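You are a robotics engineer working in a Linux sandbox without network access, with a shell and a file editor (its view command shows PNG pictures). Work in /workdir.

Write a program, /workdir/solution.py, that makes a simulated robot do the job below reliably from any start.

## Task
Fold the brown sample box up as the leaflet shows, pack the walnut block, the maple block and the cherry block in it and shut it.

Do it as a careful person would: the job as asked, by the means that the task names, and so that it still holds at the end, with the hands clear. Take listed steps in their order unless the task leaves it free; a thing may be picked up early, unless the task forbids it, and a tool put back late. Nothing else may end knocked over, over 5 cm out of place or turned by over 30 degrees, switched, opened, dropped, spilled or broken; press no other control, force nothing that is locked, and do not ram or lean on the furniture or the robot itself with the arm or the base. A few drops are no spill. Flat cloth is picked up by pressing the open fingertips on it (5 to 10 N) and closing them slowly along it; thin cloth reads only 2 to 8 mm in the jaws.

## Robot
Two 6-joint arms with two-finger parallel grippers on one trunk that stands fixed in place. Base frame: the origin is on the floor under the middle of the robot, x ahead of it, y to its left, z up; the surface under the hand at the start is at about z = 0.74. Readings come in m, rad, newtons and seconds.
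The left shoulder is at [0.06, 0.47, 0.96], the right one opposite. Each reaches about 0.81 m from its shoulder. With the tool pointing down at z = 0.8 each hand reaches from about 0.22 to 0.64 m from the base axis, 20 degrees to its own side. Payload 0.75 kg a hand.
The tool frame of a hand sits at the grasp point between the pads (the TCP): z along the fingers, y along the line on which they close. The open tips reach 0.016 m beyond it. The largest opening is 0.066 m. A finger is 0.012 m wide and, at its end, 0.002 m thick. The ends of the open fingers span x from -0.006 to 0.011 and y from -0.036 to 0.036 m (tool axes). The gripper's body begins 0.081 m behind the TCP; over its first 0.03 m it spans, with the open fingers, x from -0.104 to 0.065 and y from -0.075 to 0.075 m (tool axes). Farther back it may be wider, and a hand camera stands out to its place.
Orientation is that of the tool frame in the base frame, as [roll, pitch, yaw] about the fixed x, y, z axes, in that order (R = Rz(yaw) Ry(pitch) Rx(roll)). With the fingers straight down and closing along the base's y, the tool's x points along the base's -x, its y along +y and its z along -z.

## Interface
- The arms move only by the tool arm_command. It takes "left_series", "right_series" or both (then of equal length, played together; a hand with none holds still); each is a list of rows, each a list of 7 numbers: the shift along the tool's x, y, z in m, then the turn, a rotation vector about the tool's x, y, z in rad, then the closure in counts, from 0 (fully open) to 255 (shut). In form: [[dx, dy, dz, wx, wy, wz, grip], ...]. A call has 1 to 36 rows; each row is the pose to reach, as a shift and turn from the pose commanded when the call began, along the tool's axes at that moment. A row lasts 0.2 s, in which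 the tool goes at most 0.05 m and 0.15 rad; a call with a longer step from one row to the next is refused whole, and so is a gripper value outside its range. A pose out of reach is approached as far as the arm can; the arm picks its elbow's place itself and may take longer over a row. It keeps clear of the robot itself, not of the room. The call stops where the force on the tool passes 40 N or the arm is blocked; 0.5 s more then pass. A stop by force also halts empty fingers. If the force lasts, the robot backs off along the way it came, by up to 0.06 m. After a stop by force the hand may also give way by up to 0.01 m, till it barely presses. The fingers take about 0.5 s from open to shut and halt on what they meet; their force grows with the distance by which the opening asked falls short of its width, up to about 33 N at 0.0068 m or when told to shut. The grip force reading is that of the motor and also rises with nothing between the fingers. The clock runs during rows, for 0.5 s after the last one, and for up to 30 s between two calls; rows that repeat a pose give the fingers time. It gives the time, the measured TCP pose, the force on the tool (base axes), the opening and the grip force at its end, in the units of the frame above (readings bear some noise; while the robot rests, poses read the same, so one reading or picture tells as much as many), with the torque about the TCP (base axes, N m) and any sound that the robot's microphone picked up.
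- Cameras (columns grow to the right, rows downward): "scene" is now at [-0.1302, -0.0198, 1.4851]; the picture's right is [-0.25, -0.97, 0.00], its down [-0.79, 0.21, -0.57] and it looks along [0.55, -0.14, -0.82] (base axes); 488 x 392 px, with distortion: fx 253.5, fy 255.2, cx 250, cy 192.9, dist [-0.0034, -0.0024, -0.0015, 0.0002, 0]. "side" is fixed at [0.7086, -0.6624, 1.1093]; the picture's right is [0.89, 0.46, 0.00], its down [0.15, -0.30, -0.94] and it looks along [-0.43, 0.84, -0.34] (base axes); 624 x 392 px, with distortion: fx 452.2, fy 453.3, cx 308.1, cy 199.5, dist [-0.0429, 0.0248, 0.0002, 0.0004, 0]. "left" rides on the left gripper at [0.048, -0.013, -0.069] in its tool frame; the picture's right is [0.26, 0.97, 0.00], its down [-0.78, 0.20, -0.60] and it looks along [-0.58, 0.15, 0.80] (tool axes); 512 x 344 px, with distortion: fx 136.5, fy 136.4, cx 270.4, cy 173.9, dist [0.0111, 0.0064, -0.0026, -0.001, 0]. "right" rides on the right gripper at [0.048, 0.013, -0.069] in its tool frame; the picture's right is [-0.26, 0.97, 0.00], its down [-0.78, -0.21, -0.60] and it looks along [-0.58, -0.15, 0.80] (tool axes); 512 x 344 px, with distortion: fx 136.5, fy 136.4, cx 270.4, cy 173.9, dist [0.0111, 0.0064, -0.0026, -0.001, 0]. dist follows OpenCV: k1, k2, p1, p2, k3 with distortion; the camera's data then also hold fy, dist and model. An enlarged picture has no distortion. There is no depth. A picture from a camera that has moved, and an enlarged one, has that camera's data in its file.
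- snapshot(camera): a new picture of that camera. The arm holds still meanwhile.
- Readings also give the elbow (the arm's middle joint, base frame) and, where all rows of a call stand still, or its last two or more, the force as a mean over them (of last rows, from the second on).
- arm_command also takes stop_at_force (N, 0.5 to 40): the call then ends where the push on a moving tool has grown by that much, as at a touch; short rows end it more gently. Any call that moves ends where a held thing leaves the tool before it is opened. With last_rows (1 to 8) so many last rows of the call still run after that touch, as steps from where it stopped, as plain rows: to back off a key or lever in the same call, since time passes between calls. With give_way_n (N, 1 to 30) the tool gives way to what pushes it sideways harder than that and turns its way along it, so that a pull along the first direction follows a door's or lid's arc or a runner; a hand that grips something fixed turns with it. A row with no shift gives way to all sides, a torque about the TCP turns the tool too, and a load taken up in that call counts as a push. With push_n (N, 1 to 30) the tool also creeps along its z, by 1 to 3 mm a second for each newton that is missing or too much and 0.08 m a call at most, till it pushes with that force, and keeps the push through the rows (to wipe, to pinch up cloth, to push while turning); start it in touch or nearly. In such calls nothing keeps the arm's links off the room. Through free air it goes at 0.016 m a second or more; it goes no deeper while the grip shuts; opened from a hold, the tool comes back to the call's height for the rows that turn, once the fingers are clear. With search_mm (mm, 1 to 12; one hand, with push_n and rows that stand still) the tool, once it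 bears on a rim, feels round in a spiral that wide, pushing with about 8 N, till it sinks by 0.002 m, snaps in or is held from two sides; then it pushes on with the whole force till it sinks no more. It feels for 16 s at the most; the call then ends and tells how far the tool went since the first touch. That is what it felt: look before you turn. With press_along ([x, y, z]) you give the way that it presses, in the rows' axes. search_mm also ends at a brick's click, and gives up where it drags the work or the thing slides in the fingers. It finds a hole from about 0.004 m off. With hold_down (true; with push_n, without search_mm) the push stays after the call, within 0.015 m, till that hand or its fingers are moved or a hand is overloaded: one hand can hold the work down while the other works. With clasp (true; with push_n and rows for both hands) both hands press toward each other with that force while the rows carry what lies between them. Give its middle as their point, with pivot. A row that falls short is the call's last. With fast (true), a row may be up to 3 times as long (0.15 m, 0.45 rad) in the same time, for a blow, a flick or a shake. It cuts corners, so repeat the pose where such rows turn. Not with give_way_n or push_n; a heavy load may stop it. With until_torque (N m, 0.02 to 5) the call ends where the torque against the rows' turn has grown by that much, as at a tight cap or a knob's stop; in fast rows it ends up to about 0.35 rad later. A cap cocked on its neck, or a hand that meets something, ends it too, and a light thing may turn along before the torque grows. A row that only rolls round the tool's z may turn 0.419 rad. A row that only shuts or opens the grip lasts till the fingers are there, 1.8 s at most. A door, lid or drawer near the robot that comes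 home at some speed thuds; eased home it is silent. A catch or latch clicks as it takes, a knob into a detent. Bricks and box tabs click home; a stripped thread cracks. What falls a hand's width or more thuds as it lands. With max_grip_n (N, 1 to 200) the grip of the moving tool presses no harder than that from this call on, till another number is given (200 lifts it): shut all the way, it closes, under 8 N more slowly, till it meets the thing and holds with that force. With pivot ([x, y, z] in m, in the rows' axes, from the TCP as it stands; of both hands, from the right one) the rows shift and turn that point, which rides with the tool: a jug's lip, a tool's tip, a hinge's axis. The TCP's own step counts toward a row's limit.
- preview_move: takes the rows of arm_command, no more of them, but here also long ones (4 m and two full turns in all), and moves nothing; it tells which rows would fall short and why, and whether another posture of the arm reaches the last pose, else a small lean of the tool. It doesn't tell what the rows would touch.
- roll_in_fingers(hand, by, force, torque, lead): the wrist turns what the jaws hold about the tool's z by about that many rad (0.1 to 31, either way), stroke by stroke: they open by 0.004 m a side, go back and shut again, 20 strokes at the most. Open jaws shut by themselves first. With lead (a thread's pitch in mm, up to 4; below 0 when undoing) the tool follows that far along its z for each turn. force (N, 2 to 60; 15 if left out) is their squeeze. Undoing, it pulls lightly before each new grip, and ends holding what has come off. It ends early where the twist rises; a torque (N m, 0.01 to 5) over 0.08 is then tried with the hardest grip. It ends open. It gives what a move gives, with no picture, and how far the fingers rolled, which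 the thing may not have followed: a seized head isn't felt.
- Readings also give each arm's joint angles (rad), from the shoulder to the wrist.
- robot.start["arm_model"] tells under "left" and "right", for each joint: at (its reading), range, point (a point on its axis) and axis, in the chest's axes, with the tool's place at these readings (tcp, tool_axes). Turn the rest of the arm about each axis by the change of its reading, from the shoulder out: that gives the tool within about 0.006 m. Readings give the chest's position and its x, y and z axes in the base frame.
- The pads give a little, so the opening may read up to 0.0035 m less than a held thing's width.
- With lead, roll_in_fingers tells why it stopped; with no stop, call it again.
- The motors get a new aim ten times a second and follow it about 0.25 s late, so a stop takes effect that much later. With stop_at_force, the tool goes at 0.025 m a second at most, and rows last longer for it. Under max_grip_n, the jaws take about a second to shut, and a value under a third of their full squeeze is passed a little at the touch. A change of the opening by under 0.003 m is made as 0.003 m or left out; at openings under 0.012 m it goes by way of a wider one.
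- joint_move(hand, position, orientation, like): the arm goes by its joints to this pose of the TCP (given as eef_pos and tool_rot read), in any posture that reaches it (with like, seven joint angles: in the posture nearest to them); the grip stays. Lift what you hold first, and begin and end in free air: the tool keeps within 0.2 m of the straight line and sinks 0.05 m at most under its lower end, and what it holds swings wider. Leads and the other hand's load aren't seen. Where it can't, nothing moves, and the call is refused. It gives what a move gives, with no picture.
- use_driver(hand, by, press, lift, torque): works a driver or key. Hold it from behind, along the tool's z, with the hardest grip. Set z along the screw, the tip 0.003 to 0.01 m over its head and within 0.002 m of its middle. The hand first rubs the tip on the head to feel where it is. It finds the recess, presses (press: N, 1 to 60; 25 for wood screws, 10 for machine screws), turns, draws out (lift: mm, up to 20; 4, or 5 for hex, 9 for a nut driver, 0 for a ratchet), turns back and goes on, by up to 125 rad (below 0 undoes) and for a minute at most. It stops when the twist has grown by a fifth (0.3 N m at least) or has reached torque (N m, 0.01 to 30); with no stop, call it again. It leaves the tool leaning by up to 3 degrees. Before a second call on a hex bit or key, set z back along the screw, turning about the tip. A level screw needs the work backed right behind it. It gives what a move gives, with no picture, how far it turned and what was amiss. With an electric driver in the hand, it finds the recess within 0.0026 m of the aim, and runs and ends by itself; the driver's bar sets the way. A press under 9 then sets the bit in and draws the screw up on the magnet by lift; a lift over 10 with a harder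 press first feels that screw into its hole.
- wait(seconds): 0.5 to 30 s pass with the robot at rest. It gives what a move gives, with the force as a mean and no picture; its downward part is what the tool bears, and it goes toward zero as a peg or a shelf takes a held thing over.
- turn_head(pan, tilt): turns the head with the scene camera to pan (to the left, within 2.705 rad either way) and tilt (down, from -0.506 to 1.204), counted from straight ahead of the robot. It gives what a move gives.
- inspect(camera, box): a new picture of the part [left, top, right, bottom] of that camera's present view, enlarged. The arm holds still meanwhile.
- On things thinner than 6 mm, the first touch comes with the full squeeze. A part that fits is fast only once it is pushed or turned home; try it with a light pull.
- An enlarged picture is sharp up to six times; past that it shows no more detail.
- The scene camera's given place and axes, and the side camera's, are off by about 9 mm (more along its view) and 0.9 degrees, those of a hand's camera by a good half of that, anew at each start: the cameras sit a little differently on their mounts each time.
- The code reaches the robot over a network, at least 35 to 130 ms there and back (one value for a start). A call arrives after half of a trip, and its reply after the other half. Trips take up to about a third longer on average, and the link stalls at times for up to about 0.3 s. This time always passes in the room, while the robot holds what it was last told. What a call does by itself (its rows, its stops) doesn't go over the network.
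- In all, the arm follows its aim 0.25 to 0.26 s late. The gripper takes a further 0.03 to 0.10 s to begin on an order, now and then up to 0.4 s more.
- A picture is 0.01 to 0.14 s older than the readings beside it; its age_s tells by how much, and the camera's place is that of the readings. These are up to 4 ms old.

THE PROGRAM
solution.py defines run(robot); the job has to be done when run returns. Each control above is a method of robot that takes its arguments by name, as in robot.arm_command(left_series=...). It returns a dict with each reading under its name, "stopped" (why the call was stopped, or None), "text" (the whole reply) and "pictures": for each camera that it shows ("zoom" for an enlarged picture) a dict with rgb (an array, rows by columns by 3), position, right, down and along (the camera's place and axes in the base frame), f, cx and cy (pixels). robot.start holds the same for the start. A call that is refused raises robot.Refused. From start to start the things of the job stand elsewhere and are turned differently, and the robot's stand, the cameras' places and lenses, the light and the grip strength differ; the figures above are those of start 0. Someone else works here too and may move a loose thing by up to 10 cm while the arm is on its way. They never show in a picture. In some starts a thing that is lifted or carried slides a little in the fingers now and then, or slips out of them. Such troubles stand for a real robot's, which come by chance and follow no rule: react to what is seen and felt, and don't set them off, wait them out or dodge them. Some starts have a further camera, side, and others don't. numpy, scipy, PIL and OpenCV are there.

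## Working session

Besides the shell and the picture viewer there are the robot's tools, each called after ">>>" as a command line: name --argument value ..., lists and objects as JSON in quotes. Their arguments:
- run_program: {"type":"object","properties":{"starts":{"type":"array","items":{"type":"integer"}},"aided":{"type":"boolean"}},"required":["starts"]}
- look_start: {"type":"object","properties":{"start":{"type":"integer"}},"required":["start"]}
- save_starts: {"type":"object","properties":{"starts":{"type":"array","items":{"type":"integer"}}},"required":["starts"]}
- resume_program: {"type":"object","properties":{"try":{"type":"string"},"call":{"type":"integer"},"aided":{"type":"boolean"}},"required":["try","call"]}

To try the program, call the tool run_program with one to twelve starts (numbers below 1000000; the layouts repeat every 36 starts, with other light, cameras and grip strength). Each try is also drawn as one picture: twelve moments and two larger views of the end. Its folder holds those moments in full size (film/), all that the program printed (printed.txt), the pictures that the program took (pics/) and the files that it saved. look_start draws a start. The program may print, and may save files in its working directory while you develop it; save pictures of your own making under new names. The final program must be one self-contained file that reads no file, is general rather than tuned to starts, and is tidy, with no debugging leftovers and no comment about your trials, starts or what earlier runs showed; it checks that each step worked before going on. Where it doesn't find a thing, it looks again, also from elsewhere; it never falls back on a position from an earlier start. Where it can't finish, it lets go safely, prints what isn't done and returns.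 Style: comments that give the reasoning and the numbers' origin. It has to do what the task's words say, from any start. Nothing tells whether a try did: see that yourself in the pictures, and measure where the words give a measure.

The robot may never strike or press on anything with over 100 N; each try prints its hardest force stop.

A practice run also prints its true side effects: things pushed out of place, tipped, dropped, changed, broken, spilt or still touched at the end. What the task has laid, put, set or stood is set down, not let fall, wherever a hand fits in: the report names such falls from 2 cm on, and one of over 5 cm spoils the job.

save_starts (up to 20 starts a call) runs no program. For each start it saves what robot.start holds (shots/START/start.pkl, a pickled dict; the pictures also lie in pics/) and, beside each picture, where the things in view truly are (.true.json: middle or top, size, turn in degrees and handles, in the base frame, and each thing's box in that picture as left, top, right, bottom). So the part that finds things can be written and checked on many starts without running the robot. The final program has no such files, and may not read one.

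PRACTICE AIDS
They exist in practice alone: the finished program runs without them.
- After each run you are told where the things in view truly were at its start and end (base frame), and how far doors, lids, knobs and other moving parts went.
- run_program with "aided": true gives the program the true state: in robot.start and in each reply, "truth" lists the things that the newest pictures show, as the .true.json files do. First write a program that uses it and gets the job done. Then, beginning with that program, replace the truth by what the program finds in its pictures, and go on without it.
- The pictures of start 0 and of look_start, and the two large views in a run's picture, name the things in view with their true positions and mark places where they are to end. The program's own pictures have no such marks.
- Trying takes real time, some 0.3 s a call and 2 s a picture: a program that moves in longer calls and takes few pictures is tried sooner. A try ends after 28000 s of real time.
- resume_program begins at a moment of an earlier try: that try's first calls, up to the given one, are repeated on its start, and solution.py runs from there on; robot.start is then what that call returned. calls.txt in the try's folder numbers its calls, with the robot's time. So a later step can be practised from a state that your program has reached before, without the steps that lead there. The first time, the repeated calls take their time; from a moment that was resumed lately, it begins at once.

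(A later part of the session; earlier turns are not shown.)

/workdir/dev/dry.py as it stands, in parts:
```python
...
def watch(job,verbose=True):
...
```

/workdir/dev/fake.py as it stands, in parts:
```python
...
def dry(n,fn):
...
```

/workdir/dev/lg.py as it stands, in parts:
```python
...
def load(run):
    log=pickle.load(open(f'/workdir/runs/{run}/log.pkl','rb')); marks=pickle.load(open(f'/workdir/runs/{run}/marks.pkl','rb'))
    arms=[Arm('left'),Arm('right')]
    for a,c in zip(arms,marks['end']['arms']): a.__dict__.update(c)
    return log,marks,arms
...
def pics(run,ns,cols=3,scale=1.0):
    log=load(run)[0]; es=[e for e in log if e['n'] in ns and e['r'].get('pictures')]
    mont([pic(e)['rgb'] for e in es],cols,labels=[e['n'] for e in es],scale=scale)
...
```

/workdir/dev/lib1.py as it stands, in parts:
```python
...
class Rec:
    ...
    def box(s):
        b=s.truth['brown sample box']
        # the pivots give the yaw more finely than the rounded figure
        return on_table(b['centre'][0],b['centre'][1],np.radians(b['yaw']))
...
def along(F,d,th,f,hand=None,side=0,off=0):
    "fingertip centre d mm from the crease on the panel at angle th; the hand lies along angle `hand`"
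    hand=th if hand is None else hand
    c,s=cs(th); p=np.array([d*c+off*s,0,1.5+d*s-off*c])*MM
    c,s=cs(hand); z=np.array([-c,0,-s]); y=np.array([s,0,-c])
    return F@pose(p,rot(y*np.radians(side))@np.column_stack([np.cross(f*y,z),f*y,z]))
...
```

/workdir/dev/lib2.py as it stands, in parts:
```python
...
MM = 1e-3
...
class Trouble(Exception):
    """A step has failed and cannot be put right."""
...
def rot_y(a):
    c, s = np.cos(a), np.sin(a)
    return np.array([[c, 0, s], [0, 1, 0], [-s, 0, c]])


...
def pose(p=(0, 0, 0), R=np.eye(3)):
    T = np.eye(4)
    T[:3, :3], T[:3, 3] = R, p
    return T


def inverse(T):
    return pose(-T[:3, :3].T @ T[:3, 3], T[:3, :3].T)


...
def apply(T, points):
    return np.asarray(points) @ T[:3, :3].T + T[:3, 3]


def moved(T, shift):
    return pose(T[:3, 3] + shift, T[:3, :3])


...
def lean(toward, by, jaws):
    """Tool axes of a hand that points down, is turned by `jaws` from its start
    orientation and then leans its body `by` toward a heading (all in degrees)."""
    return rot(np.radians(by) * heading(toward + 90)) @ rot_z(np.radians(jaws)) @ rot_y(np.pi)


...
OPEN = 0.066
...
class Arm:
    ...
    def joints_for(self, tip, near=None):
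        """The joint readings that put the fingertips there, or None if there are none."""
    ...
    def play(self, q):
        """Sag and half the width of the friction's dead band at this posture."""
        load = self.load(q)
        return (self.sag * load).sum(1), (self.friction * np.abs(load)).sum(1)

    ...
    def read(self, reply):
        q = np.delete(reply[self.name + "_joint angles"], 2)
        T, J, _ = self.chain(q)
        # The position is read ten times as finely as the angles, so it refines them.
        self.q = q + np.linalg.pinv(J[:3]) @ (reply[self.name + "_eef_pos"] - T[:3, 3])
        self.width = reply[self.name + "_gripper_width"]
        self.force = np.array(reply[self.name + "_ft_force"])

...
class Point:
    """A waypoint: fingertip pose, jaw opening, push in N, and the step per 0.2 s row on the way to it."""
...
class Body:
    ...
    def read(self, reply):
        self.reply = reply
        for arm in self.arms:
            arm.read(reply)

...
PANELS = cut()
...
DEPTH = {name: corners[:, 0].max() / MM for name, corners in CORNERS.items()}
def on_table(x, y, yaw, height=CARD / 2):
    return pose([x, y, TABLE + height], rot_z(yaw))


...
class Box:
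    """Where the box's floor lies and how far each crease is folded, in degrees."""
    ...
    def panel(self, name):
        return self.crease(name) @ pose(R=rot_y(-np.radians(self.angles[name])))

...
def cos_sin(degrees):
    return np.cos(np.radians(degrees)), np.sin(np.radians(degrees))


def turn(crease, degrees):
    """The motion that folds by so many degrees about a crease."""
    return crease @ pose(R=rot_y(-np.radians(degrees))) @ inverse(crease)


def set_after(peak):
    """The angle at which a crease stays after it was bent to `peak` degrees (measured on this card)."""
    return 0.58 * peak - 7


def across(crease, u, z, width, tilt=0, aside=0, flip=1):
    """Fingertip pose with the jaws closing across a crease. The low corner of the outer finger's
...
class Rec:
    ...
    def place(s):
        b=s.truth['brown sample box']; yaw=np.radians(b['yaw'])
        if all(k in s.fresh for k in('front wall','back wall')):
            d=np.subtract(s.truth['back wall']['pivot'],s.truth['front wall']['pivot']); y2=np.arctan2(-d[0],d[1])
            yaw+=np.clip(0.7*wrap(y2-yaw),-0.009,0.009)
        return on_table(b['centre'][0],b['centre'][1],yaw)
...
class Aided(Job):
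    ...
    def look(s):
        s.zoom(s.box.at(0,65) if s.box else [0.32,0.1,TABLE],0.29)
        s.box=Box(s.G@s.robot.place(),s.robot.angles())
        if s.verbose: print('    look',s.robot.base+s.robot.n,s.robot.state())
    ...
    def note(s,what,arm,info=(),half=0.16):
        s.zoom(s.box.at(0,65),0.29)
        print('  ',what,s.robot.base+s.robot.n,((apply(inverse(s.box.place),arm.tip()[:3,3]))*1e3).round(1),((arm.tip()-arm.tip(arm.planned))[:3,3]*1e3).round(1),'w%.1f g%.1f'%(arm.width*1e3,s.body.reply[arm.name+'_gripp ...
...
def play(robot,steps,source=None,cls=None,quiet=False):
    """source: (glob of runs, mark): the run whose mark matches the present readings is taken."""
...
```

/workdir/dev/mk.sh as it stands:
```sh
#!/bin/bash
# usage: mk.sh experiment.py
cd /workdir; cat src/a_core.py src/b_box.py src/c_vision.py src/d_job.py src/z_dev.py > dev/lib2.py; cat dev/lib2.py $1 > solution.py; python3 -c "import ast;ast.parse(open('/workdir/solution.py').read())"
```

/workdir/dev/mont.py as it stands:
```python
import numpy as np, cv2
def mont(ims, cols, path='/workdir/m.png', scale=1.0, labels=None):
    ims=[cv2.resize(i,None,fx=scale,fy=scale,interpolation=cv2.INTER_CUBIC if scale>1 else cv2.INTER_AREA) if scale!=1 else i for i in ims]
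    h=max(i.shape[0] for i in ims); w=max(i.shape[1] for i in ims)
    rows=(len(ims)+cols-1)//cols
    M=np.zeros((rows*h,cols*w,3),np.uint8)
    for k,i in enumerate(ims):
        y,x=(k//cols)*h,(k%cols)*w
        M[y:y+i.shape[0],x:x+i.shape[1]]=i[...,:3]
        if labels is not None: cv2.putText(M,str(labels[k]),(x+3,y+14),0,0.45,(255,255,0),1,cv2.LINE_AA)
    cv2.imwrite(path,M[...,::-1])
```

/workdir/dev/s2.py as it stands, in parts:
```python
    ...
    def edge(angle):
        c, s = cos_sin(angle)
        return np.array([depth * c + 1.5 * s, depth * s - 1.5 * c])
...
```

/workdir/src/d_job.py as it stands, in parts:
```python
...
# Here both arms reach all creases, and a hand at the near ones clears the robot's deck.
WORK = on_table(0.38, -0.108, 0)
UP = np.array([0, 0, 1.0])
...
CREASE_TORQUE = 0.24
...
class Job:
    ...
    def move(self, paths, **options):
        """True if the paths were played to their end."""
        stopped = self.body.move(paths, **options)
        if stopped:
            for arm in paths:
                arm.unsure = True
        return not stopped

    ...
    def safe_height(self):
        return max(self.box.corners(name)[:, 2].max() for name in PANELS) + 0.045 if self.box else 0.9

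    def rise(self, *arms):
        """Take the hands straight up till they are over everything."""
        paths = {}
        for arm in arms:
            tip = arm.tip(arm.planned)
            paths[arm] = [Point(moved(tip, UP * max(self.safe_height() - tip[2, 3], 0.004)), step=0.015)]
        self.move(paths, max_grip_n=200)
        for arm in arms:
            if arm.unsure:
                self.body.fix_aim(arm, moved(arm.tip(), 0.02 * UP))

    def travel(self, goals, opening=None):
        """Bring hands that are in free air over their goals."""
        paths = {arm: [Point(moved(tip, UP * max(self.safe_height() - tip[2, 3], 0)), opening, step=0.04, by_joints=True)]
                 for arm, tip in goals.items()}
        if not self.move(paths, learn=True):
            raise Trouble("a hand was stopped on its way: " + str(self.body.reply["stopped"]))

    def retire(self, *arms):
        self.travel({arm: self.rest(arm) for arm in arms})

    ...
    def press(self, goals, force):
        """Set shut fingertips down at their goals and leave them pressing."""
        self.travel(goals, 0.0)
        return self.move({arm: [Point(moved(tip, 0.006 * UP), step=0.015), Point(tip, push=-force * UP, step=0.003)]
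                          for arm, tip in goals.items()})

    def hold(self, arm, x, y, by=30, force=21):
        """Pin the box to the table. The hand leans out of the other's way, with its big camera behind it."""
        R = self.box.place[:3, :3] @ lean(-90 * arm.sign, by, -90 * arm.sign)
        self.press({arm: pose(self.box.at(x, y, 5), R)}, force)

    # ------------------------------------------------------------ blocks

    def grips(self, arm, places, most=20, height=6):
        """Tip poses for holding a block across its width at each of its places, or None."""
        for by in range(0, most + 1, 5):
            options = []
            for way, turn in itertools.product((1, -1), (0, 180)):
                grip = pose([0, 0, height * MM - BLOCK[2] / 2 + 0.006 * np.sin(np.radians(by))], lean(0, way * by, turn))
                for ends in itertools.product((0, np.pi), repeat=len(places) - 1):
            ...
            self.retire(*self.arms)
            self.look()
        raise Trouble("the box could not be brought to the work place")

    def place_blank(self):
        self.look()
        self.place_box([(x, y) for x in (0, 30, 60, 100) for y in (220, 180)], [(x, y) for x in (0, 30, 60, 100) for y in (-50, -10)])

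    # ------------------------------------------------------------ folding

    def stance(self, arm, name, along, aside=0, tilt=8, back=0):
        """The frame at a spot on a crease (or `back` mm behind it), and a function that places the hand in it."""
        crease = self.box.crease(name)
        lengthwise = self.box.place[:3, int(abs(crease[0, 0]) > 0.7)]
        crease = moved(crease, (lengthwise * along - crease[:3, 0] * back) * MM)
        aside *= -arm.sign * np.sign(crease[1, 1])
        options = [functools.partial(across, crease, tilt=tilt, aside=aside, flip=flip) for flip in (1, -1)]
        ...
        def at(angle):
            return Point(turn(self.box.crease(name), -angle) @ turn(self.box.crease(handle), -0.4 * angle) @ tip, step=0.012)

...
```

```bash
cd /workdir
python3 - <<'E'
s=open('src/d_job.py').read()
i=s.index("    # ------------------------------------------------------------ folding")
s=s[:i]+'''    # ------------------------------------------------------------ ways to fold

    def other(self, arm):
        return self.right if arm is self.left else self.left

    def plan(self, arm, path):
        """`path(aside)` for the least lean toward the shoulder at which the arm is not stretched out."""
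        for stretch in (0.75, 0.45):
            for aside in (0, 10, 15, 20, 25, 30):
                points = path(aside)
                tips = [point.tip for point in points] + [moved(point.tip, 0.06 * UP) for point in (points[0], points[-1])]
                postures = [arm.joints_for(tip) for tip in tips]
                if all(q is not None and q[2] > stretch for q in postures):
                    return points
        raise Trouble(f"the box is out of the {arm.name} hand's reach")

    def stance(self, arm, name, along, back=0):
        """The frame at a spot on a crease (or `back` mm behind it), and a function that places the hand in it."""
        crease = self.box.crease(name)
        lengthwise = int(abs(crease[0, 0]) > 0.7)
        crease = moved(crease, (self.box.place[:3, lengthwise] * along - crease[:3, 0] * back) * MM)
        toward = np.sign((arm.shoulder - crease[:3, 3]) @ crease[:3, 1])
        # The hand's small camera faces the other hand or, with the jaws along the box, the robot.
        facing = np.array([0, arm.sign, 0]) if lengthwise else np.array([-1, 0, 0])
        flip = np.sign(across(crease, 0, 0, 0)[:3, 0] @ facing)
        return crease, lambda u, z, width, tilt, aside: across(crease, u, z, width, tilt, aside * toward, flip)

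    def push_over(self, arm, name, along, depth, start, peak, stay=0, back=0, grip=7):
        """Take a panel from `start` to `peak` degrees with the outer finger, and let it spring back."""
        crease, hand = self.stance(arm, name, along, back)
        out, force, lever = crease[:3, 0], 1.6 * grip, depth - 14
        low = min(depth * cos_sin(start)[1], 14)

        def point(angle, aside):
            c, s = cos_sin(angle)
            late = 1 if start > 35 else np.clip((angle - 45) / 25, 0, 1)
            under = low + (14 - low) * late
            u, z = (depth * c - 0.14 * under, depth * s - under) if angle < 82 else (lever * c, lever * s)
            bend = CREASE_TORQUE * min((angle - start) / 14, 1) / ((depth if angle < 82 else lever) * MM)
            push = late * bend * (c * UP - s * out) + (1 - late) * ((bend - force * s) / max(c, 0.3) * UP - force * out)
            return Point(hand(u + 1.5 * s, z - 1.5 * c, 56 - 12 * late, 8, aside), push=push, step=0.008)

        angles = np.linspace(start, peak, int(np.radians(peak - start) * depth / 5) + 2)
        first, *arc = self.plan(arm, lambda aside: [point(angle, aside) for angle in angles])
        gap = moved(first.tip, out * (0.006 if start > 35 else 0))
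        touch = -4 * UP * (low < 14)
        self.travel({arm: gap}, OPEN)
        going = self.move({arm: [Point(moved(gap, 0.006 * UP), step=0.012), Point(gap, push=touch, step=0.003)]})
        going = going and self.move({arm: [Point(gap, 0.056, 0.3 * first.push + touch, dwell=1),
                                           Point(first.tip, 0.044, first.push + touch, dwell=3)]}, max_grip_n=grip)
        going = going and self.move({arm: arc})
        self.note("peak", arm)
        if going:
            if stay:
                self.robot.wait(seconds=stay)
            self.move({arm: [Point(p.tip, step=0.01) for p, angle in zip(arc, angles[1:]) if angle > set_after(peak)][::-2]})
        self.move({arm: [Point(moved(arm.tip(arm.planned), 0.005 * out), OPEN, dwell=1)]}, max_grip_n=200)
        self.rise(arm)

    def carry_wall(self, arm, wall, along, motions):
        """Take a standing wall by its faces and move it as `motions` (functions of the hand's pose) say."""
        angle, reach = self.box.angles[wall], DEPTH[wall] - 22
        c, s = cos_sin(angle)
        hand = self.stance(arm, wall, along)[1]

        def path(aside):
            tip = hand(reach * c, reach * s - 2, 0, 90 - angle, aside)
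            return [Point(tip, step=0.012)] + [Point(motion(tip), step=0.012) for motion in motions]

        first, *rest = self.plan(arm, path)
        self.travel({arm: first.tip}, 0.034)
        going = self.move({arm: [first]}) and self.move({arm: [Point(first.tip, 0.0, dwell=4)]}, max_grip_n=25)
        if going and self.slow and len(rest) > 6:
            self.move({arm: rest[:7]})
            self.note("rolled", arm)
            rest = rest[7:]
        going = going and self.move({arm: rest})
        tip = arm.tip(arm.planned)
        self.move({arm: [Point(tip, 0.034, dwell=1), Point(tip @ pose([0, 0, -0.035]), step=0.012)]}, max_grip_n=200)

    def tip_over(self, name, spot, arm, wall, along, by=42, follow=1.0):
        """First bend of a panel that one hand pins, while the other raises the box by a wall."""
        self.hold(self.other(arm), *spot, 25)
        crease = self.box.crease(name)

        def tipped(angle, tip):
            return pose((turn(crease, -angle) @ tip)[:3, 3], (turn(crease, -follow * angle) @ tip)[:3, :3])

        angles = np.r_[np.linspace(0, by, 8)[1:], np.linspace(by, set_after(by), 5)[1:]]
        self.carry_wall(arm, wall, along, [functools.partial(tipped, angle) for angle in angles])
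        self.rise(*self.arms)

    def shift_box(self, y, within=0.012):
        """Slide the box by a wall till it lies square, with its floor's middle at this y."""
        there = on_table(WORK[0, 3], y, 0)
        for _ in range(3):
            if max(np.linalg.norm(self.box.at(0, s) - Box(there).at(0, s)) for s in (-130, 270)) < within:
                return
            arm = self.right if self.box.place[1, 3] + y < 0 else self.left
            slide = there @ inverse(self.box.place)
            wall = "near side" if self.box.angles["near side"] > 60 else "far side"
            self.carry_wall(arm, wall, 0, [lambda tip: slide @ tip])
            self.rise(arm)
            self.retire(arm)
            self.look()

    def sweep(self, name, arm, spot, along, peak, stay=0, depth=None, grip=7):
        """Fold a panel that stands off the table, while the other hand pins its parent."""
        self.hold(self.other(arm), *spot)
        self.look()
        self.push_over(arm, name, along, depth or DEPTH[name], self.box.angles[name], peak, stay, grip=grip)
        self.rise(self.other(arm))

    def until(self, name, angle, action, tries=3):
        """Repeat an action till the panel stays at this angle or over."""
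        for _ in range(tries):
            if self.box.angles[name] >= angle:
                return
            action()
            self.retire(*self.arms)
            self.look()
        if self.box.angles[name] < angle:
            raise Trouble(f"the {name} does not stay up")

    # ------------------------------------------------------------ the leaflet's steps

    def lever_up(self):
        """First bend of the far side: it is pinned, and the rest of the blank is raised by the opposite edge."""
        self.hold(self.right, 97, 30, 15)
        self.push_over(self.left, "near side", 30, 163 + DEPTH["near side"], 0, 45, back=163)
        self.rise(self.right)

    def far_side(self):
        self.until("far side", 7, self.lever_up)
        self.until("far side", 79, lambda: self.sweep("far side", self.right, (-15, 35), -45, 166, 30))

    def near_side(self):
        self.shift_box(WORK[1, 3])
        self.until("near side", 7, lambda: self.tip_over("near side", (-97, 55), self.right, "far side", -25))
        self.until("near side", 79, lambda: self.sweep("near side", self.right, (22, 35), -45, 160, 30))

    def swing_ear(self, name, arm, peak=165):
        """Push an ear round its upright crease with shut fingers that reach 15 mm under its top edge."""
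        side = self.box.panel(PANELS[name][0])
        crease = moved(self.box.crease(name), side[:3, 0] * 0.02)
        start = self.box.angles[name]

        def point(angle, clear, aside):
            R = self.box.place[:3, :3] @ lean(-90 * arm.sign, aside, -90 * arm.sign)
            ear = crease @ pose(R=rot_y(-np.radians(angle)))
            # There the shut fingers are 22 mm wide and 15 mm thick.
            half = np.abs(ear[:3, 2] @ R[:, :2]) @ [11, 7.5] + 1.5
            tip = pose(apply(ear, np.array([32, 0, -half - clear]) * MM), R) @ pose([0, 0, 0.015])
            return Point(tip, push=2.5 * ear[:3, 2] * (clear == 0), step=0.008)

        there, back = np.linspace(start, peak, 17), np.linspace(peak, set_after(peak), 6)[1:]
        path = self.plan(arm, lambda aside: [point(start, 9, aside)] + [point(a, 0, aside) for a in there]
                         + [point(a, 4, aside) for a in back])
        self.travel({arm: path[0].tip}, 0.0)
        self.move({arm: path})
        self.rise(arm)

    def fold_ears(self):
        for end, arm, y in (("front", self.right, 50), ("back", self.left, -50)):
            for _ in range(3):
                ears = [name for name in (f"near {end} ear", f"far {end} ear") if self.box.angles[name] < 76]
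                if not ears:
                    break
                self.hold(self.other(arm), 0, y)
                for name in ears:
                    self.swing_ear(name, arm)
                self.rise(self.other(arm))
                self.retire(*self.arms)
                self.look()

    def roll_over(self):
        """Push the inner wall over the ears with the inner finger, while the outer one backs the front wall."""
        arm = self.right
        self.hold(self.left, -25, 50)
        self.look()
        crease, hand = self.stance(arm, "front wall", 0)
        out = crease[:3, 0]

        def point(u, z, width, tilt, push, opening=None):
            c, s = cos_sin(tilt)
            return Point(hand(u + width * c, z - width * s, width, tilt, 0), width * MM, push, step=0.006)

        path = []
        for angle in np.linspace(self.box.angles["front wall"] - 6, 90, 12):
            c, s = cos_sin(angle)
            path.append(point(94.6 * c + 3.5, 94.6 * s - 18, 40, 20, 3 * (c * UP - s * out)))
        for angle in np.linspace(0, 90, 10)[1:]:
            c, s = cos_sin(angle)
            path.append(point(-32 * s + 3.5 * c, 45 + 32 * c + 1.5 * s, 40, 20, -8 * (c * out + s * UP) - 2 * out))
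        for angle in np.linspace(0, 90, 10)[1:]:
            c, s = cos_sin(angle)
            inward, tilt = 6.8 + (26 + 4 * s) * c + 1.5 * s, 20 * max(1 - angle / 70, 0)
            path.append(point(-inward, 45 - (26 + 4 * s) * s + 1.5 * c, (inward + 2.5) / cos_sin(tilt)[0], tilt, -9 * c * UP))
        self.travel({arm: path[0].tip}, 0.04)
        going = True
        for part in (path[:1], path[1:12], path[12:17], path[17:21], path[21:24], path[24:27], path[27:]):
            going = going and self.move({arm: part})
            self.note("roll", arm)
        tip = arm.tip(arm.planned)
        going = going and self.move({arm: [Point(tip, 0.0, dwell=3)]})
        self.note("squeeze", arm)
        self.move({arm: [Point(tip, 0.03, dwell=1)]})
        self.note("open", arm)
        self.rise(*self.arms)

    def front_up(self):
        self.shift_box(-0.04)
        self.look()
        for grip in (7, 9):
            if self.box.angles["front wall"] < 35:
                self.sweep("front wall", self.right, (0, 45), 0, 92, depth=94.6, grip=grip)
                self.retire(*self.arms)
                self.look()
        self.until("front wall", 5, lambda: self.tip_over("front wall", (0, -100), self.left, "near side", 40, 32, 0.5))
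        self.until("front wall", 35, lambda: self.sweep("front wall", self.right, (0, 45), 0, 92, depth=94.6))

    def front_roll(self):
        self.until("inner wall", 75, self.roll_over, 1)

    def wings(self):
        self.shift_box(WORK[1, 3])
        self.until("near wing", 8, lambda: self.tip_over("near wing", (-90, 185), self.right, "far side", 45))
        self.until("far wing", 8, lambda: self.tip_over("far wing", (90, 185), self.right, "near side", 45))
        self.until("near wing", 82, lambda: self.sweep("near wing", self.left, (22, 165), 27, 170))
        self.until("far wing", 82, lambda: self.sweep("far wing", self.left, (-15, 165), 27, 170))
'''
s=s.replace("WORK = on_table(0.38, -0.108, 0)","WORK = on_table(0.39, -0.108, 0)")
s=s.replace('''            paths[arm] = [Point(moved(tip, UP * max(self.safe_height() - tip[2, 3], 0.004)), step=0.015)]
''','''            # The push is let off first, or the rising fingers would drag the box along.
            paths[arm] = [Point(moved(tip, 0.002 * UP), step=0.0011),
                          Point(moved(tip, UP * max(self.safe_height() - tip[2, 3], 0.006)), step=0.015)]
''')
open('src/d_job.py','w').write(s)
E
cat > /tmp/t4.py <<'E'
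exec(open('/workdir/dev/dry.py').read())
def g(job):
    watch(job); job.box=Box(WORK); job.robot.wait=lambda **k:None
    def until(name,angle,action,tries=3):
        print(name,angle); action(); job.retire(*job.arms); job.box.angles[name]={5:10,7:12,8:12,35:46}.get(angle,88)
    job.until=until
    def shift(y): job.box.place=on_table(0.39,y,0)
    job.far_side(); job.near_side()
    se=job.swing_ear
    def swing(name,arm): print(name); job.box.angles[name]=-20; se(name,arm); job.box.angles[name]=88
    job.swing_ear=swing; job.fold_ears(); job.shift_box(-0.04); job.shift_box=shift
    job.front_up(); job.front_roll(); job.box.angles.update({'front wall':90,'wall top':90,'inner wall':90}); job.wings(); print(job.nrows,job.ncalls)
dry(1,g)
E
cat > dev/x1.py <<'E'
def run(robot):
    play(robot,['begin','clear_table','place_blank','far_side','near_side','fold_ears','front_up','front_roll','wings'],quiet=True)
E
dev/mk.sh dev/x1.py; python3 /tmp/t4.py
```

```text
far side 7
far side 79
    17 hands 24 body-table 52 deck 125 q4 0.65 q2 1.03
    18 hands 24 body-table 52 deck 125 q4 0.65 q2 1.16
near side 7Traceback (most recent call last):
  File "/tmp/t4.py", line 13, in <module>
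    dry(1,g)
    ~~~^^^^^
  File "<string>", line 24, in dry
  File "/tmp/t4.py", line 8, in g
    job.far_side(); job.near_side()
                    ~~~~~~~~~~~~~^^
  File "<string>", line 926, in near_side
  File "/tmp/t4.py", line 5, in until
    print(name,angle); action(); job.retire(*job.arms); job.box.angles[name]={5:10,7:12,8:12,35:46}.get(angle,88)
                       ~~~~~~^^
  File "<string>", line 926, in <lambda>
  File "<string>", line 877, in tip_over
  File "<string>", line 864, in carry_wall
  File "<string>", line 600, in move
  File "<string>", line 21, in move
  File "<string>", line 252, in rows
Trouble: the right hand cannot go straight to [ 0.415 -0.127  0.868]
```

```bash
cd /workdir; cat > /tmp/t5.py <<'E'
exec(open('/workdir/dev/dry.py').read())
def g(job):
    job.box=Box(WORK,{'far side':85,'near side':85})
    for name,arm,wall,along in (('near side',job.right,'far side',-25),('near side',job.right,'far side',0),('near wing',job.right,'far side',45),('far wing',job.right,'near side',45),('near wing',job.left,'far side',45)):
      hand=job.stance(arm,wall,along)[1]; crease=job.box.crease(name)
      for aside in (-15,0,15,30):
        tip=hand(2,21,0,5,aside); print(name,arm.name,along,aside,end=' ')
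        for a in (0,20,30,42):
            q=arm.joints_for(turn(crease,-a)@tip); print(None if q is None else q[2:5].round(2),end=' ')
        print()
dry(1,g)
E
python3 /tmp/t5.py
```

```text
near side right -25 -15 [ 0.8  -0.14  1.53] [ 1.29 -0.4   1.2 ] [ 1.46 -0.57  1.11] None 
near side right -25 0 [1.09 0.06 1.22] [ 1.5  -0.24  0.88] [ 1.67 -0.48  0.76] None 
near side right -25 15 [1.29 0.32 0.99] [1.67 0.07 0.59] [ 1.83 -0.24  0.43] None 
near side right -25 30 [1.46 0.69 0.85] [1.81 0.73 0.45] [1.97 0.82 0.24] None 
near side right 0 -15 [ 0.57 -0.13  1.65] [ 1.16 -0.38  1.26] [ 1.35 -0.55  1.17] None 
near side right 0 0 [0.96 0.06 1.29] [ 1.4  -0.24  0.93] [ 1.57 -0.47  0.81] None 
near side right 0 15 [1.2  0.31 1.02] [1.59 0.04 0.63] [ 1.75 -0.26  0.47] None 
near side right 0 30 [1.39 0.67 0.85] [1.74 0.67 0.45] [1.9  0.66 0.24] [ 2.07 -2.16  0.04] 
near wing right 45 -15 None [ 0.87 -0.37  1.41] [ 1.1  -0.53  1.28] None 
near wing right 45 0 [0.62 0.06 1.45] [ 1.19 -0.23  1.03] [ 1.38 -0.45  0.91] None 
near wing right 45 15 [0.99 0.29 1.1 ] [1.42 0.   0.7 ] [ 1.59 -0.29  0.55] None 
near wing right 45 30 [1.24 0.63 0.88] [1.6  0.54 0.47] [1.76 0.39 0.25] [ 1.93 -1.24  0.1 ] 
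far wing right 45 -15 [ 1.34 -0.21  1.22] [1.   0.06 1.64] [0.67 0.17 1.93] None 
far wing right 45 0 [ 1.59 -0.1   0.86] [1.28 0.21 1.32] [1.04 0.32 1.59] [0.55 0.47 1.98] 
far wing right 45 15 [1.8  0.14 0.52] [1.51 0.43 1.04] [1.31 0.51 1.31] [0.98 0.61 1.64] 
far wing right 45 30 [1.98 0.99 0.29] [1.73 0.77 0.83] [1.55 0.77 1.09] [1.3  0.81 1.38] 
near wing left 45 -15 None None None None 
near wing left 45 0 None None None [ 0.75 -0.63  1.21] 
near wing left 45 15 None [ 0.61 -0.06  1.1 ] [ 0.92 -0.28  0.89] [ 1.15 -0.63  0.77] 
near wing left 45 30 None [1.04 0.23 0.66] [ 1.23 -0.02  0.48] [ 1.42 -0.65  0.34] 
```

```bash
cd /workdir; python3 - <<'E'
s=open('src/d_job.py').read()
s=s.replace("def stance(self, arm, name, along, back=0):","def stance(self, arm, name, along, back=0, face=1):")
s=s.replace("facing = np.array([0, arm.sign, 0]) if","facing = np.array([0, face * arm.sign, 0]) if")
s=s.replace("hand = self.stance(arm, wall, along)[1]","hand = self.stance(arm, wall, along, face=-1)[1]")
s=s.replace("if all(q is not None and q[2] > stretch for q in postures):","if all(q is not None and q[2] > stretch and q[4] > 0.25 for q in postures):")
open('src/d_job.py','w').write(s)
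E
dev/mk.sh dev/x1.py; python3 /tmp/t4.py
```

```text
far side 7
far side 79
    17 hands 24 body-table 52 deck 125 q4 0.65 q2 1.03
    18 hands 24 body-table 52 deck 125 q4 0.65 q2 1.16
near side 7
    28 hands 20 body-table 64 deck 43 q4 0.54 q2 1.20
near side 79
near front ear
far front ear
near back ear
far back ear
front wall 5
front wall 35
inner wall 75
near wing 8
    141 hands 412 body-table 64 deck 50 q4 0.38 q2 1.95
    142 hands 148 body-table 64 deck 50 q4 0.38 q2 0.88
    143 hands 118 body-table 64 deck 50 q4 0.38 q2 0.89
    144 hands 118 body-table 64 deck 50 q4 0.38 q2 0.93
    145 hands 89 body-table 64 deck 50 q4 0.38 q2 1.01
    146 hands 103 body-table 64 deck 50 q4 0.38 q2 1.32
    147 hands 78 body-table 65 deck 50 q4 0.38 q2 1.35
far wing 8
near wing 82
    163 hands 24 body-table 52 deck 43 q4 0.64 q2 1.09
    164 hands 24 body-table 52 deck 75 q4 0.70 q2 1.09
far wing 82
1931 179
```

```bash
cd /workdir; python3 - <<'E'
s=open('src/d_job.py').read()
old=s[s.index("    def hold(self"):s.index("    # ------------------------------------------------------------ blocks")]
s=s.replace(old,'''    def hold(self, arm, x, y, most=30, force=21):
        """Pin the box to the table. The hand leans out of the other's way, with its big camera behind it."""
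        for by in range(most, -1, -5):
            tip = pose(self.box.at(x, y, 5), self.box.place[:3, :3] @ lean(-90 * arm.sign, by, -90 * arm.sign))
            q = arm.joints_for(tip)
            if q is not None and q[4] > 0.5:
                return self.press({arm: tip}, force)
        raise Trouble(f"the box is out of the {arm.name} hand's reach")

''')
open('src/d_job.py','w').write(s)
E
dev/mk.sh dev/x1.py; python3 /tmp/t4.py | tail -8
```

```text
inner wall 75
near wing 8
far wing 8
near wing 82
    163 hands 24 body-table 52 deck 43 q4 0.64 q2 1.09
    164 hands 24 body-table 52 deck 75 q4 0.70 q2 1.09
far wing 82
1935 179
```

>>> run_program --starts '[5,2,3]' --aided true

```text
start 5: the program ran to its end; ended at 161 s after 91 calls; force stops 0; side effects: none; picture: runs/029_start5/film.png
truly, at the start (base frame, m): brown sample box middle [0.329, 0.026, 0.741], turned 23.0 degrees; walnut block middle [0.564, 0.159, 0.749], turned -75.0 degrees; brown sample box inside top [0.328, 0.028, 0.743], turned 23.0 degrees; maple block middle [0.552, 0.032, 0.749], turned -17.0 degrees; cherry block middle [0.608, -0.079, 0.749], turned -91.0 degrees; brown sample box left front ear middle [0.276, -0.113, 0.741], turned to -0.0 degrees (shut 90.0, open 0.0); brown sample box inner wall middle [0.391, -0.117, 0.741], turned to 0.0 degrees (shut 90.0, open 0.0); brown sample box wall top middle [0.381, -0.093, 0.741], turned to -0.0 degrees (shut 90.0, open 0.0); brown sample box front wall middle [0.371, -0.069, 0.741], turned to -0.0 degrees (shut 90.0, open 0.0); brown sample box left side middle [0.234, -0.015, 0.741], turned to 0.0 degrees (shut 90.0, open 0.0); brown sample box right front ear middle [0.467, -0.03, 0.741],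 turned to -0.0 degrees (shut 90.0, open 0.0); brown sample box back wall middle [0.288, 0.122, 0.741], turned to -0.0 degrees (shut 90.0, open 0.0); brown sample box left back ear middle [0.193, 0.08, 0.741], turned to 0.0 degrees (shut 90.0, open 0.0); brown sample box lid middle [0.248, 0.213, 0.741], turned to -0.0 degrees (shut 90.0, open 0.0); brown sample box left lid wing middle [0.161, 0.178, 0.741], turned to 0.0 degrees (shut 90.0, open 0.0); brown sample box right side middle [0.425, 0.068, 0.741], turned to 0.0 degrees (shut 90.0, open 0.0)
truly, at the end (base frame, m): brown sample box middle [0.329, 0.026, 0.741], turned 23.0 degrees; walnut block middle [0.35, 0.389, 0.749], turned -76.0 degrees; brown sample box inside top [0.328, 0.028, 0.743], turned 23.0 degrees; maple block middle [0.576, 0.035, 0.758], turned -11.0 degrees; cherry block middle [0.608, -0.079, 0.749], turned -91.0 degrees; brown sample box right lid wing middle [0.333, 0.253, 0.741], turned to 0.0 degrees (shut 90.0, open 0.0); brown sample box lid flap middle [0.211, 0.299, 0.741], turned to 0.0 degrees (shut 90.0, open 0.0); brown sample box lid middle [0.248, 0.213, 0.741], turned to -0.0 degrees (shut 90.0, open 0.0); brown sample box right back ear middle [0.383, 0.163, 0.741], turned to 0.0 degrees (shut 90.0, open 0.0); brown sample box left lid wing middle [0.161, 0.178, 0.741], turned to 0.0 degrees (shut 90.0, open 0.0); brown sample box back wall middle [0.288, 0.122, 0.741], turned to -0.0 degrees (shut 90.0, open 0.0); brown sample box inner wall middle [0.391, -0.117, 0.741], turned to 0.0 degrees (shut 90.0, open 0.0); brown sample box left front ear middle [0.276, -0.113, 0.741], turned to -0.0 degrees (shut 90.0, open 0.0); brown sample box wall top middle [0.381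, -0.093, 0.741], turned to -0.0 degrees (shut 90.0, open 0.0); brown sample box front wall middle [0.371, -0.069, 0.741], turned to -0.0 degrees (shut 90.0, open 0.0); brown sample box left back ear middle [0.193, 0.08, 0.741], turned to 0.0 degrees (shut 90.0, open 0.0)
truly, parts that move: brown sample box left front ear turns from 90 (shut) to 0 (open) degrees: -0 at the start, -0 to -0 on the way, -0 at the end; brown sample box inner wall turns from 90 (shut) to 0 (open) degrees: 0 at the start, 0 to 0 on the way, 0 at the end; brown sample box wall top turns from 90 (shut) to 0 (open) degrees: -0 at the start, -0 to -0 on the way, -0 at the end; brown sample box front wall turns from 90 (shut) to 0 (open) degrees: -0 at the start, -0 to -0 on the way, -0 at the end; brown sample box left side turns from 90 (shut) to 0 (open) degrees: 0 at the start, 0 to 0 on the way, 0 at the end; brown sample box right front ear turns from 90 (shut) to 0 (open) degrees: -0 at the start, -0 to -0 on the way, -0 at the end; brown sample box back wall turns from 90 (shut) to 0 (open) degrees: -0 at the start, -0 to -0 on the way, -0 at the end; brown sample box left back ear turns from 90 (shut) to 0 (open) degrees: 0 at the start, 0 to 0 on the way, 0 at the end
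real s 143 calls 91

start 2: the program ran to its end; ended at 131 s after 79 calls; force stops 0; side effects: none; picture: runs/029_start2/film.png
truly, at the start (base frame, m): brown sample box middle [0.291, 0.064, 0.741], turned -10.0 degrees; walnut block middle [0.483, 0.154, 0.749], turned 69.0 degrees; brown sample box inside top [0.291, 0.066, 0.743], turned -10.0 degrees; maple block middle [0.591, 0.263, 0.749], turned -83.0 degrees; cherry block middle [0.485, -0.045, 0.749], turned 130.0 degrees; brown sample box front wall middle [0.272, -0.039, 0.741], turned to -0.0 degrees (shut 90.0, open 0.0); brown sample box wall top middle [0.268, -0.064, 0.741], turned to -0.0 degrees (shut 90.0, open 0.0); brown sample box inner wall middle [0.263, -0.089, 0.741], turned to 0.0 degrees (shut 90.0, open 0.0); brown sample box right front ear middle [0.374, -0.06, 0.741], turned to -0.0 degrees (shut 90.0, open 0.0); brown sample box left front ear middle [0.17, -0.022, 0.741], turned to -0.0 degrees (shut 90.0, open 0.0); brown sample box right lid wing middle [0.421, 0.25, 0.741], turned to 0.0 degrees (shut 90.0, open 0.0); brown sample box right side middle [0.394, 0.045, 0.741], turned to 0.0 degrees (shut 90.0, open 0.0); brown sample box lid flap middle [0.344, 0.357, 0.741], turned to 0.0 degrees (shut 90.0, open 0.0); brown sample box lid middle [0.327, 0.264, 0.741], turned to 0.0 degrees (shut 90.0, open 0.0); brown sample box left side middle [0.189, 0.083, 0.741], turned to 0.0 degrees (shut 90.0, open 0.0); brown sample box right back ear middle [0.412, 0.148, 0.741], turned to 0.0 degrees (shut 90.0, open 0.0)
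truly, at the end (base frame, m): brown sample box middle [0.291, 0.064, 0.741], turned -10.0 degrees; walnut block middle [0.483, 0.154, 0.749], turned 69.0 degrees; brown sample box inside top [0.291, 0.066, 0.743], turned -10.0 degrees; maple block middle [0.591, 0.263, 0.749], turned -83.0 degrees; cherry block middle [0.299, -0.27, 0.749], turned 119.0 degrees; brown sample box lid flap middle [0.344, 0.357, 0.741], turned to 0.0 degrees (shut 90.0, open 0.0); brown sample box lid middle [0.327, 0.264, 0.741], turned to 0.0 degrees (shut 90.0, open 0.0); brown sample box left lid wing middle [0.235, 0.284, 0.741], turned to 0.0 degrees (shut 90.0, open 0.0); brown sample box right lid wing middle [0.421, 0.25, 0.741], turned to 0.0 degrees (shut 90.0, open 0.0); brown sample box back wall middle [0.31, 0.167, 0.741], turned to -0.0 degrees (shut 90.0, open 0.0); brown sample box left back ear middle [0.207, 0.185, 0.741], turned to 0.0 degrees (shut 90.0, open 0.0); brown sample box right back ear middle [0.412, 0.148, 0.741], turned to 0.0 degrees (shut 90.0, open 0.0); brown sample box inner wall middle [0.263, -0.089, 0.741], turned to 0.0 degrees (shut 90.0, open 0.0); brown sample box wall top middle [0.268, -0.064, 0.741], turned to -0.0 degrees (shut 90.0, open 0.0); brown sample box right front ear middle [0.374, -0.06, 0.741], turned to -0.0 degrees (shut 90.0, open 0.0); brown sample box left side middle [0.189, 0.083, 0.741], turned to 0.0 degrees (shut 90.0, open 0.0)
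truly, parts that move: brown sample box front wall turns from 90 (shut) to 0 (open) degrees: -0 at the start, -0 to -0 on the way, -0 at the end; brown sample box wall top turns from 90 (shut) to 0 (open) degrees: -0 at the start, -0 to -0 on the way, -0 at the end; brown sample box inner wall turns from 90 (shut) to 0 (open) degrees: 0 at the start, 0 to 0 on the way, 0 at the end; brown sample box right front ear turns from 90 (shut) to 0 (open) degrees: -0 at the start, -0 to -0 on the way, -0 at the end; brown sample box left front ear turns from 90 (shut) to 0 (open) degrees: -0 at the start, -0 to -0 on the way, -0 at the end; brown sample box right lid wing turns from 90 (shut) to 0 (open) degrees: 0 at the start, 0 to 0 on the way, 0 at the end; brown sample box right side turns from 90 (shut) to 0 (open) degrees: 0 at the start, 0 to 0 on the way, 0 at the end; brown sample box lid flap turns from 90 (shut) to 0 (open) degrees: 0 at the start, 0 to 0 on the way, 0 at the end
real s 118 calls 79

start 3: the program ran to its end; ended at 139 s after 83 calls; force stops 0; side effects: none; picture: runs/029_start3/film.png
truly, at the start (base frame, m): brown sample box middle [0.311, -0.057, 0.741], turned -2.0 degrees; walnut block middle [0.584, 0.267, 0.749], turned -34.0 degrees; brown sample box inside top [0.311, -0.055, 0.743], turned -2.0 degrees; maple block middle [0.503, 0.118, 0.749], turned 54.0 degrees; cherry block middle [0.529, -0.192, 0.749], turned -130.0 degrees; brown sample box front wall middle [0.308, -0.161, 0.741], turned to -0.0 degrees (shut 90.0, open 0.0); brown sample box wall top middle [0.307, -0.187, 0.741], turned to -0.0 degrees (shut 90.0, open 0.0); brown sample box right front ear middle [0.412, -0.167, 0.741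], turned to -0.0 degrees (shut 90.0, open 0.0); brown sample box right side middle [0.415, -0.06, 0.741], turned to 0.0 degrees (shut 90.0, open 0.0); brown sample box inner wall middle [0.306, -0.213, 0.741], turned to 0.0 degrees (shut 90.0, open 0.0); brown sample box lid middle [0.317, 0.146, 0.741], turned to 0.0 degrees (shut 90.0, open 0.0); brown sample box back wall middle [0.314, 0.047, 0.741], turned to -0.0 degrees (shut 90.0, open 0.0); brown sample box left front ear middle [0.204, -0.161, 0.741], turned to -0.0 degrees (shut 90.0, open 0.0); brown sample box left side middle [0.207, -0.054, 0.741], turned to 0.0 degrees (shut 90.0, open 0.0); brown sample box right lid wing middle [0.411, 0.146, 0.741], turned to 0.0 degrees (shut 90.0, open 0.0); brown sample box right back ear middle [0.418, 0.044, 0.741], turned to 0.0 degrees (shut 90.0, open 0.0)
truly, at the end (base frame, m): brown sample box middle [0.311, -0.057, 0.741], turned -2.0 degrees; walnut block middle [0.584, 0.267, 0.749], turned -34.0 degrees; brown sample box inside top [0.311, -0.055, 0.743], turned -2.0 degrees; maple block middle [0.529, 0.53, 0.749], turned -179.0 degrees; cherry block middle [0.351, -0.336, 0.749], turned -130.0 degrees; brown sample box lid flap middle [0.319, 0.241, 0.741], turned to 0.0 degrees (shut 90.0, open 0.0); brown sample box inner wall middle [0.306, -0.213, 0.741], turned to 0.0 degrees (shut 90.0, open 0.0); brown sample box wall top middle [0.307, -0.187, 0.741], turned to -0.0 degrees (shut 90.0, open 0.0); brown sample box front wall middle [0.308, -0.161, 0.741], turned to -0.0 degrees (shut 90.0, open 0.0); brown sample box right front ear middle [0.412, -0.167, 0.741], turned to -0.0 degrees (shut 90.0, open 0.0); brown sample box lid middle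 [0.317, 0.146, 0.741], turned to 0.0 degrees (shut 90.0, open 0.0); brown sample box left front ear middle [0.204, -0.161, 0.741], turned to -0.0 degrees (shut 90.0, open 0.0); brown sample box left lid wing middle [0.223, 0.152, 0.741], turned to 0.0 degrees (shut 90.0, open 0.0); brown sample box right lid wing middle [0.411, 0.146, 0.741], turned to 0.0 degrees (shut 90.0, open 0.0); brown sample box back wall middle [0.314, 0.047, 0.741], turned to -0.0 degrees (shut 90.0, open 0.0); brown sample box right side middle [0.415, -0.06, 0.741], turned to 0.0 degrees (shut 90.0, open 0.0)
truly, parts that move: brown sample box front wall turns from 90 (shut) to 0 (open) degrees: -0 at the start, -0 to -0 on the way, -0 at the end; brown sample box wall top turns from 90 (shut) to 0 (open) degrees: -0 at the start, -0 to -0 on the way, -0 at the end; brown sample box right front ear turns from 90 (shut) to 0 (open) degrees: -0 at the start, -0 to -0 on the way, -0 at the end; brown sample box right side turns from 90 (shut) to 0 (open) degrees: 0 at the start, 0 to 0 on the way, 0 at the end; brown sample box inner wall turns from 90 (shut) to 0 (open) degrees: 0 at the start, 0 to 0 on the way, 0 at the end; brown sample box lid turns from 90 (shut) to 0 (open) degrees: 0 at the start, 0 to 0 on the way, 0 at the end; brown sample box back wall turns from 90 (shut) to 0 (open) degrees: -0 at the start, -0 to -0 on the way, -0 at the end; brown sample box left front ear turns from 90 (shut) to 0 (open) degrees: -0 at the start, -0 to -0 on the way, -0 at the end
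real s 123 calls 83
```

```bash
cd /workdir; for s in 5 2 3; do sed -n '/== clear_table/,$p' runs/029_start$s/out.txt | cut -c1-200 | grep -v "^  File\|~~\|^    [a-z].*(" ; done; grep -h leaflet runs/029_start*/out.txt
```

```text
== clear_table
Traceback (most recent call last):
<run_path>.Trouble: the walnut block is out of reach
MARK end 91 t 161
== clear_table
Traceback (most recent call last):
<run_path>.Trouble: the cherry block is out of reach
MARK end 79 t 131
== clear_table
Traceback (most recent call last):
<run_path>.Trouble: the cherry block is out of reach
MARK end 83 t 139
leaflet [ 0.586 -0.253  0.173]
leaflet [ 0.619 -0.214  0.215]
leaflet [ 0.673 -0.241  0.194]
```

```bash
cd /workdir; for s in 5 2; do sed -n '/== clear_table/,$p' runs/029_start$s/out.txt | cut -c1-200 | grep blocks; done; sed -n '/def free_spot/,/return None/p' src/d_job.py
```

```text
    blocks [('walnut', 0.564, 0.154, 0.749, -75), ('maple', 0.551, 0.027, 0.749, -17), ('cherry', 0.607, -0.084, 0.749, -91)]
    blocks [('walnut', 0.564, 0.154, 0.749, -75), ('maple', 0.575, 0.03, 0.758, -11), ('cherry', 0.607, -0.084, 0.749, -91)]
    blocks [('walnut', 0.525, 0.177, 0.749, -75), ('maple', 0.575, 0.03, 0.758, -11), ('cherry', 0.607, -0.084, 0.749, -91)]
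    blocks [('walnut', 0.484, 0.202, 0.749, -75), ('maple', 0.575, 0.03, 0.758, -11), ('cherry', 0.607, -0.084, 0.749, -91)]
    blocks [('walnut', 0.444, 0.226, 0.749, -75), ('maple', 0.575, 0.03, 0.758, -11), ('cherry', 0.607, -0.084, 0.749, -91)]
    blocks [('walnut', 0.42, 0.268, 0.749, -75), ('maple', 0.575, 0.03, 0.758, -11), ('cherry', 0.607, -0.084, 0.749, -91)]
    blocks [('walnut', 0.393, 0.305, 0.749, -75), ('maple', 0.575, 0.03, 0.758, -11), ('cherry', 0.607, -0.084, 0.749, -91)]
    blocks [('walnut', 0.383, 0.352, 0.749, -75), ('maple', 0.575, 0.03, 0.758, -11), ('cherry', 0.607, -0.084, 0.749, -91)]
    blocks [('walnut', 0.35, 0.385, 0.749, -76), ('maple', 0.575, 0.03, 0.758, -11), ('cherry', 0.607, -0.084, 0.749, -91)]
    self.pull(min(todo, key=lambda name: self.blocks[name][0, 3]))
    blocks [('walnut', 0.485, 0.149, 0.749, 68), ('maple', 0.595, 0.257, 0.749, -84), ('cherry', 0.485, -0.05, 0.749, 129)]
    blocks [('walnut', 0.485, 0.149, 0.749, 68), ('maple', 0.595, 0.257, 0.749, -84), ('cherry', 0.469, -0.1, 0.749, 128)]
    blocks [('walnut', 0.485, 0.149, 0.749, 68), ('maple', 0.595, 0.257, 0.749, -84), ('cherry', 0.449, -0.145, 0.749, 128)]
    blocks [('walnut', 0.485, 0.149, 0.749, 68), ('maple', 0.595, 0.257, 0.749, -84), ('cherry', 0.411, -0.175, 0.749, 127)]
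    blocks [('walnut', 0.485, 0.149, 0.749, 68), ('maple', 0.595, 0.257, 0.749, -84), ('cherry', 0.371, -0.209, 0.749, 127)]
    blocks [('walnut', 0.485, 0.149, 0.749, 68), ('maple', 0.595, 0.257, 0.749, -84), ('cherry', 0.333, -0.241, 0.749, 122)]
    blocks [('walnut', 0.485, 0.149, 0.749, 68), ('maple', 0.595, 0.257, 0.749, -84), ('cherry', 0.297, -0.273, 0.749, 118)]
    self.pull(min(todo, key=lambda name: self.blocks[name][0, 3]))
    def free_spot(self, name, arm):
        """The nearest place on this arm's side where a block is out of the way of the folding."""
        taken = np.vstack([footprint(blend(self.box.place, WORK, s)) for s in (0, 0.33, 0.67, 1)]
                          + [outline(WORK, (0.06, 0.6))]
                          + [outline(place, BLOCK / 2) for other, place in self.blocks.items() if other != name])
        middle = np.mean(self.leaflet[1:])
        spots = [on_table(x, y * -arm.sign, 0, BLOCK[2] / 2) for y in np.arange(0.2, 0.62, 0.01) for x in (0.51, 0.53)]
        for spot in spots:
            # The table is 1.17 m wide, and the leaflet stands at its middle.
            if (abs(spot[1, 3] - middle) < 0.53 and gap(taken, outline(spot, BLOCK / 2)) > 0.033
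                    and (spot[0, 3] + 0.07 < self.leaflet[0] or abs(spot[1, 3] - middle) > 0.26)):
                return spot
        return None
```

```bash
cd /workdir; sed -n 40,56p runs/029_start5/calls.txt | cut -c1-150; python3 - <<'E'
import sys; sys.path.insert(0,'dev')
from lg import *
log,marks,arms=load('029_start5')
for e in log:
    if 42<=e['n']<=56 and e['extra']: print(e['n'],e['call'],list(e['r']['pictures']),e['extra']['truth']['maple block']['centre'],e['extra']['truth']['maple block'].get('tilt'),e['r']['right_eef_pos'],e['r']['left_eef_pos'])
ns=[e['n'] for e in log if 42<e['n']<=56 and e['call']=='inspect']
pics('029_start5',ns[:2],2)
E
```

```text
40 63.3 s arm_command
41 63.5 s inspect
42 63.6 s inspect
43 63.8 s inspect
44 68.3 s arm_command
45 69.9 s arm_command
46 72.4 s arm_command
47 73.9 s arm_command
48 76.9 s arm_command
49 77.0 s inspect
50 81.3 s arm_command
51 83.0 s arm_command
52 85.4 s arm_command
53 86.9 s arm_command
54 89.5 s arm_command
55 89.7 s inspect
56 93.6 s arm_commandTraceback (most recent call last):
  File "<stdin>", line 5, in <module>
KeyError: 'right_eef_pos'
```

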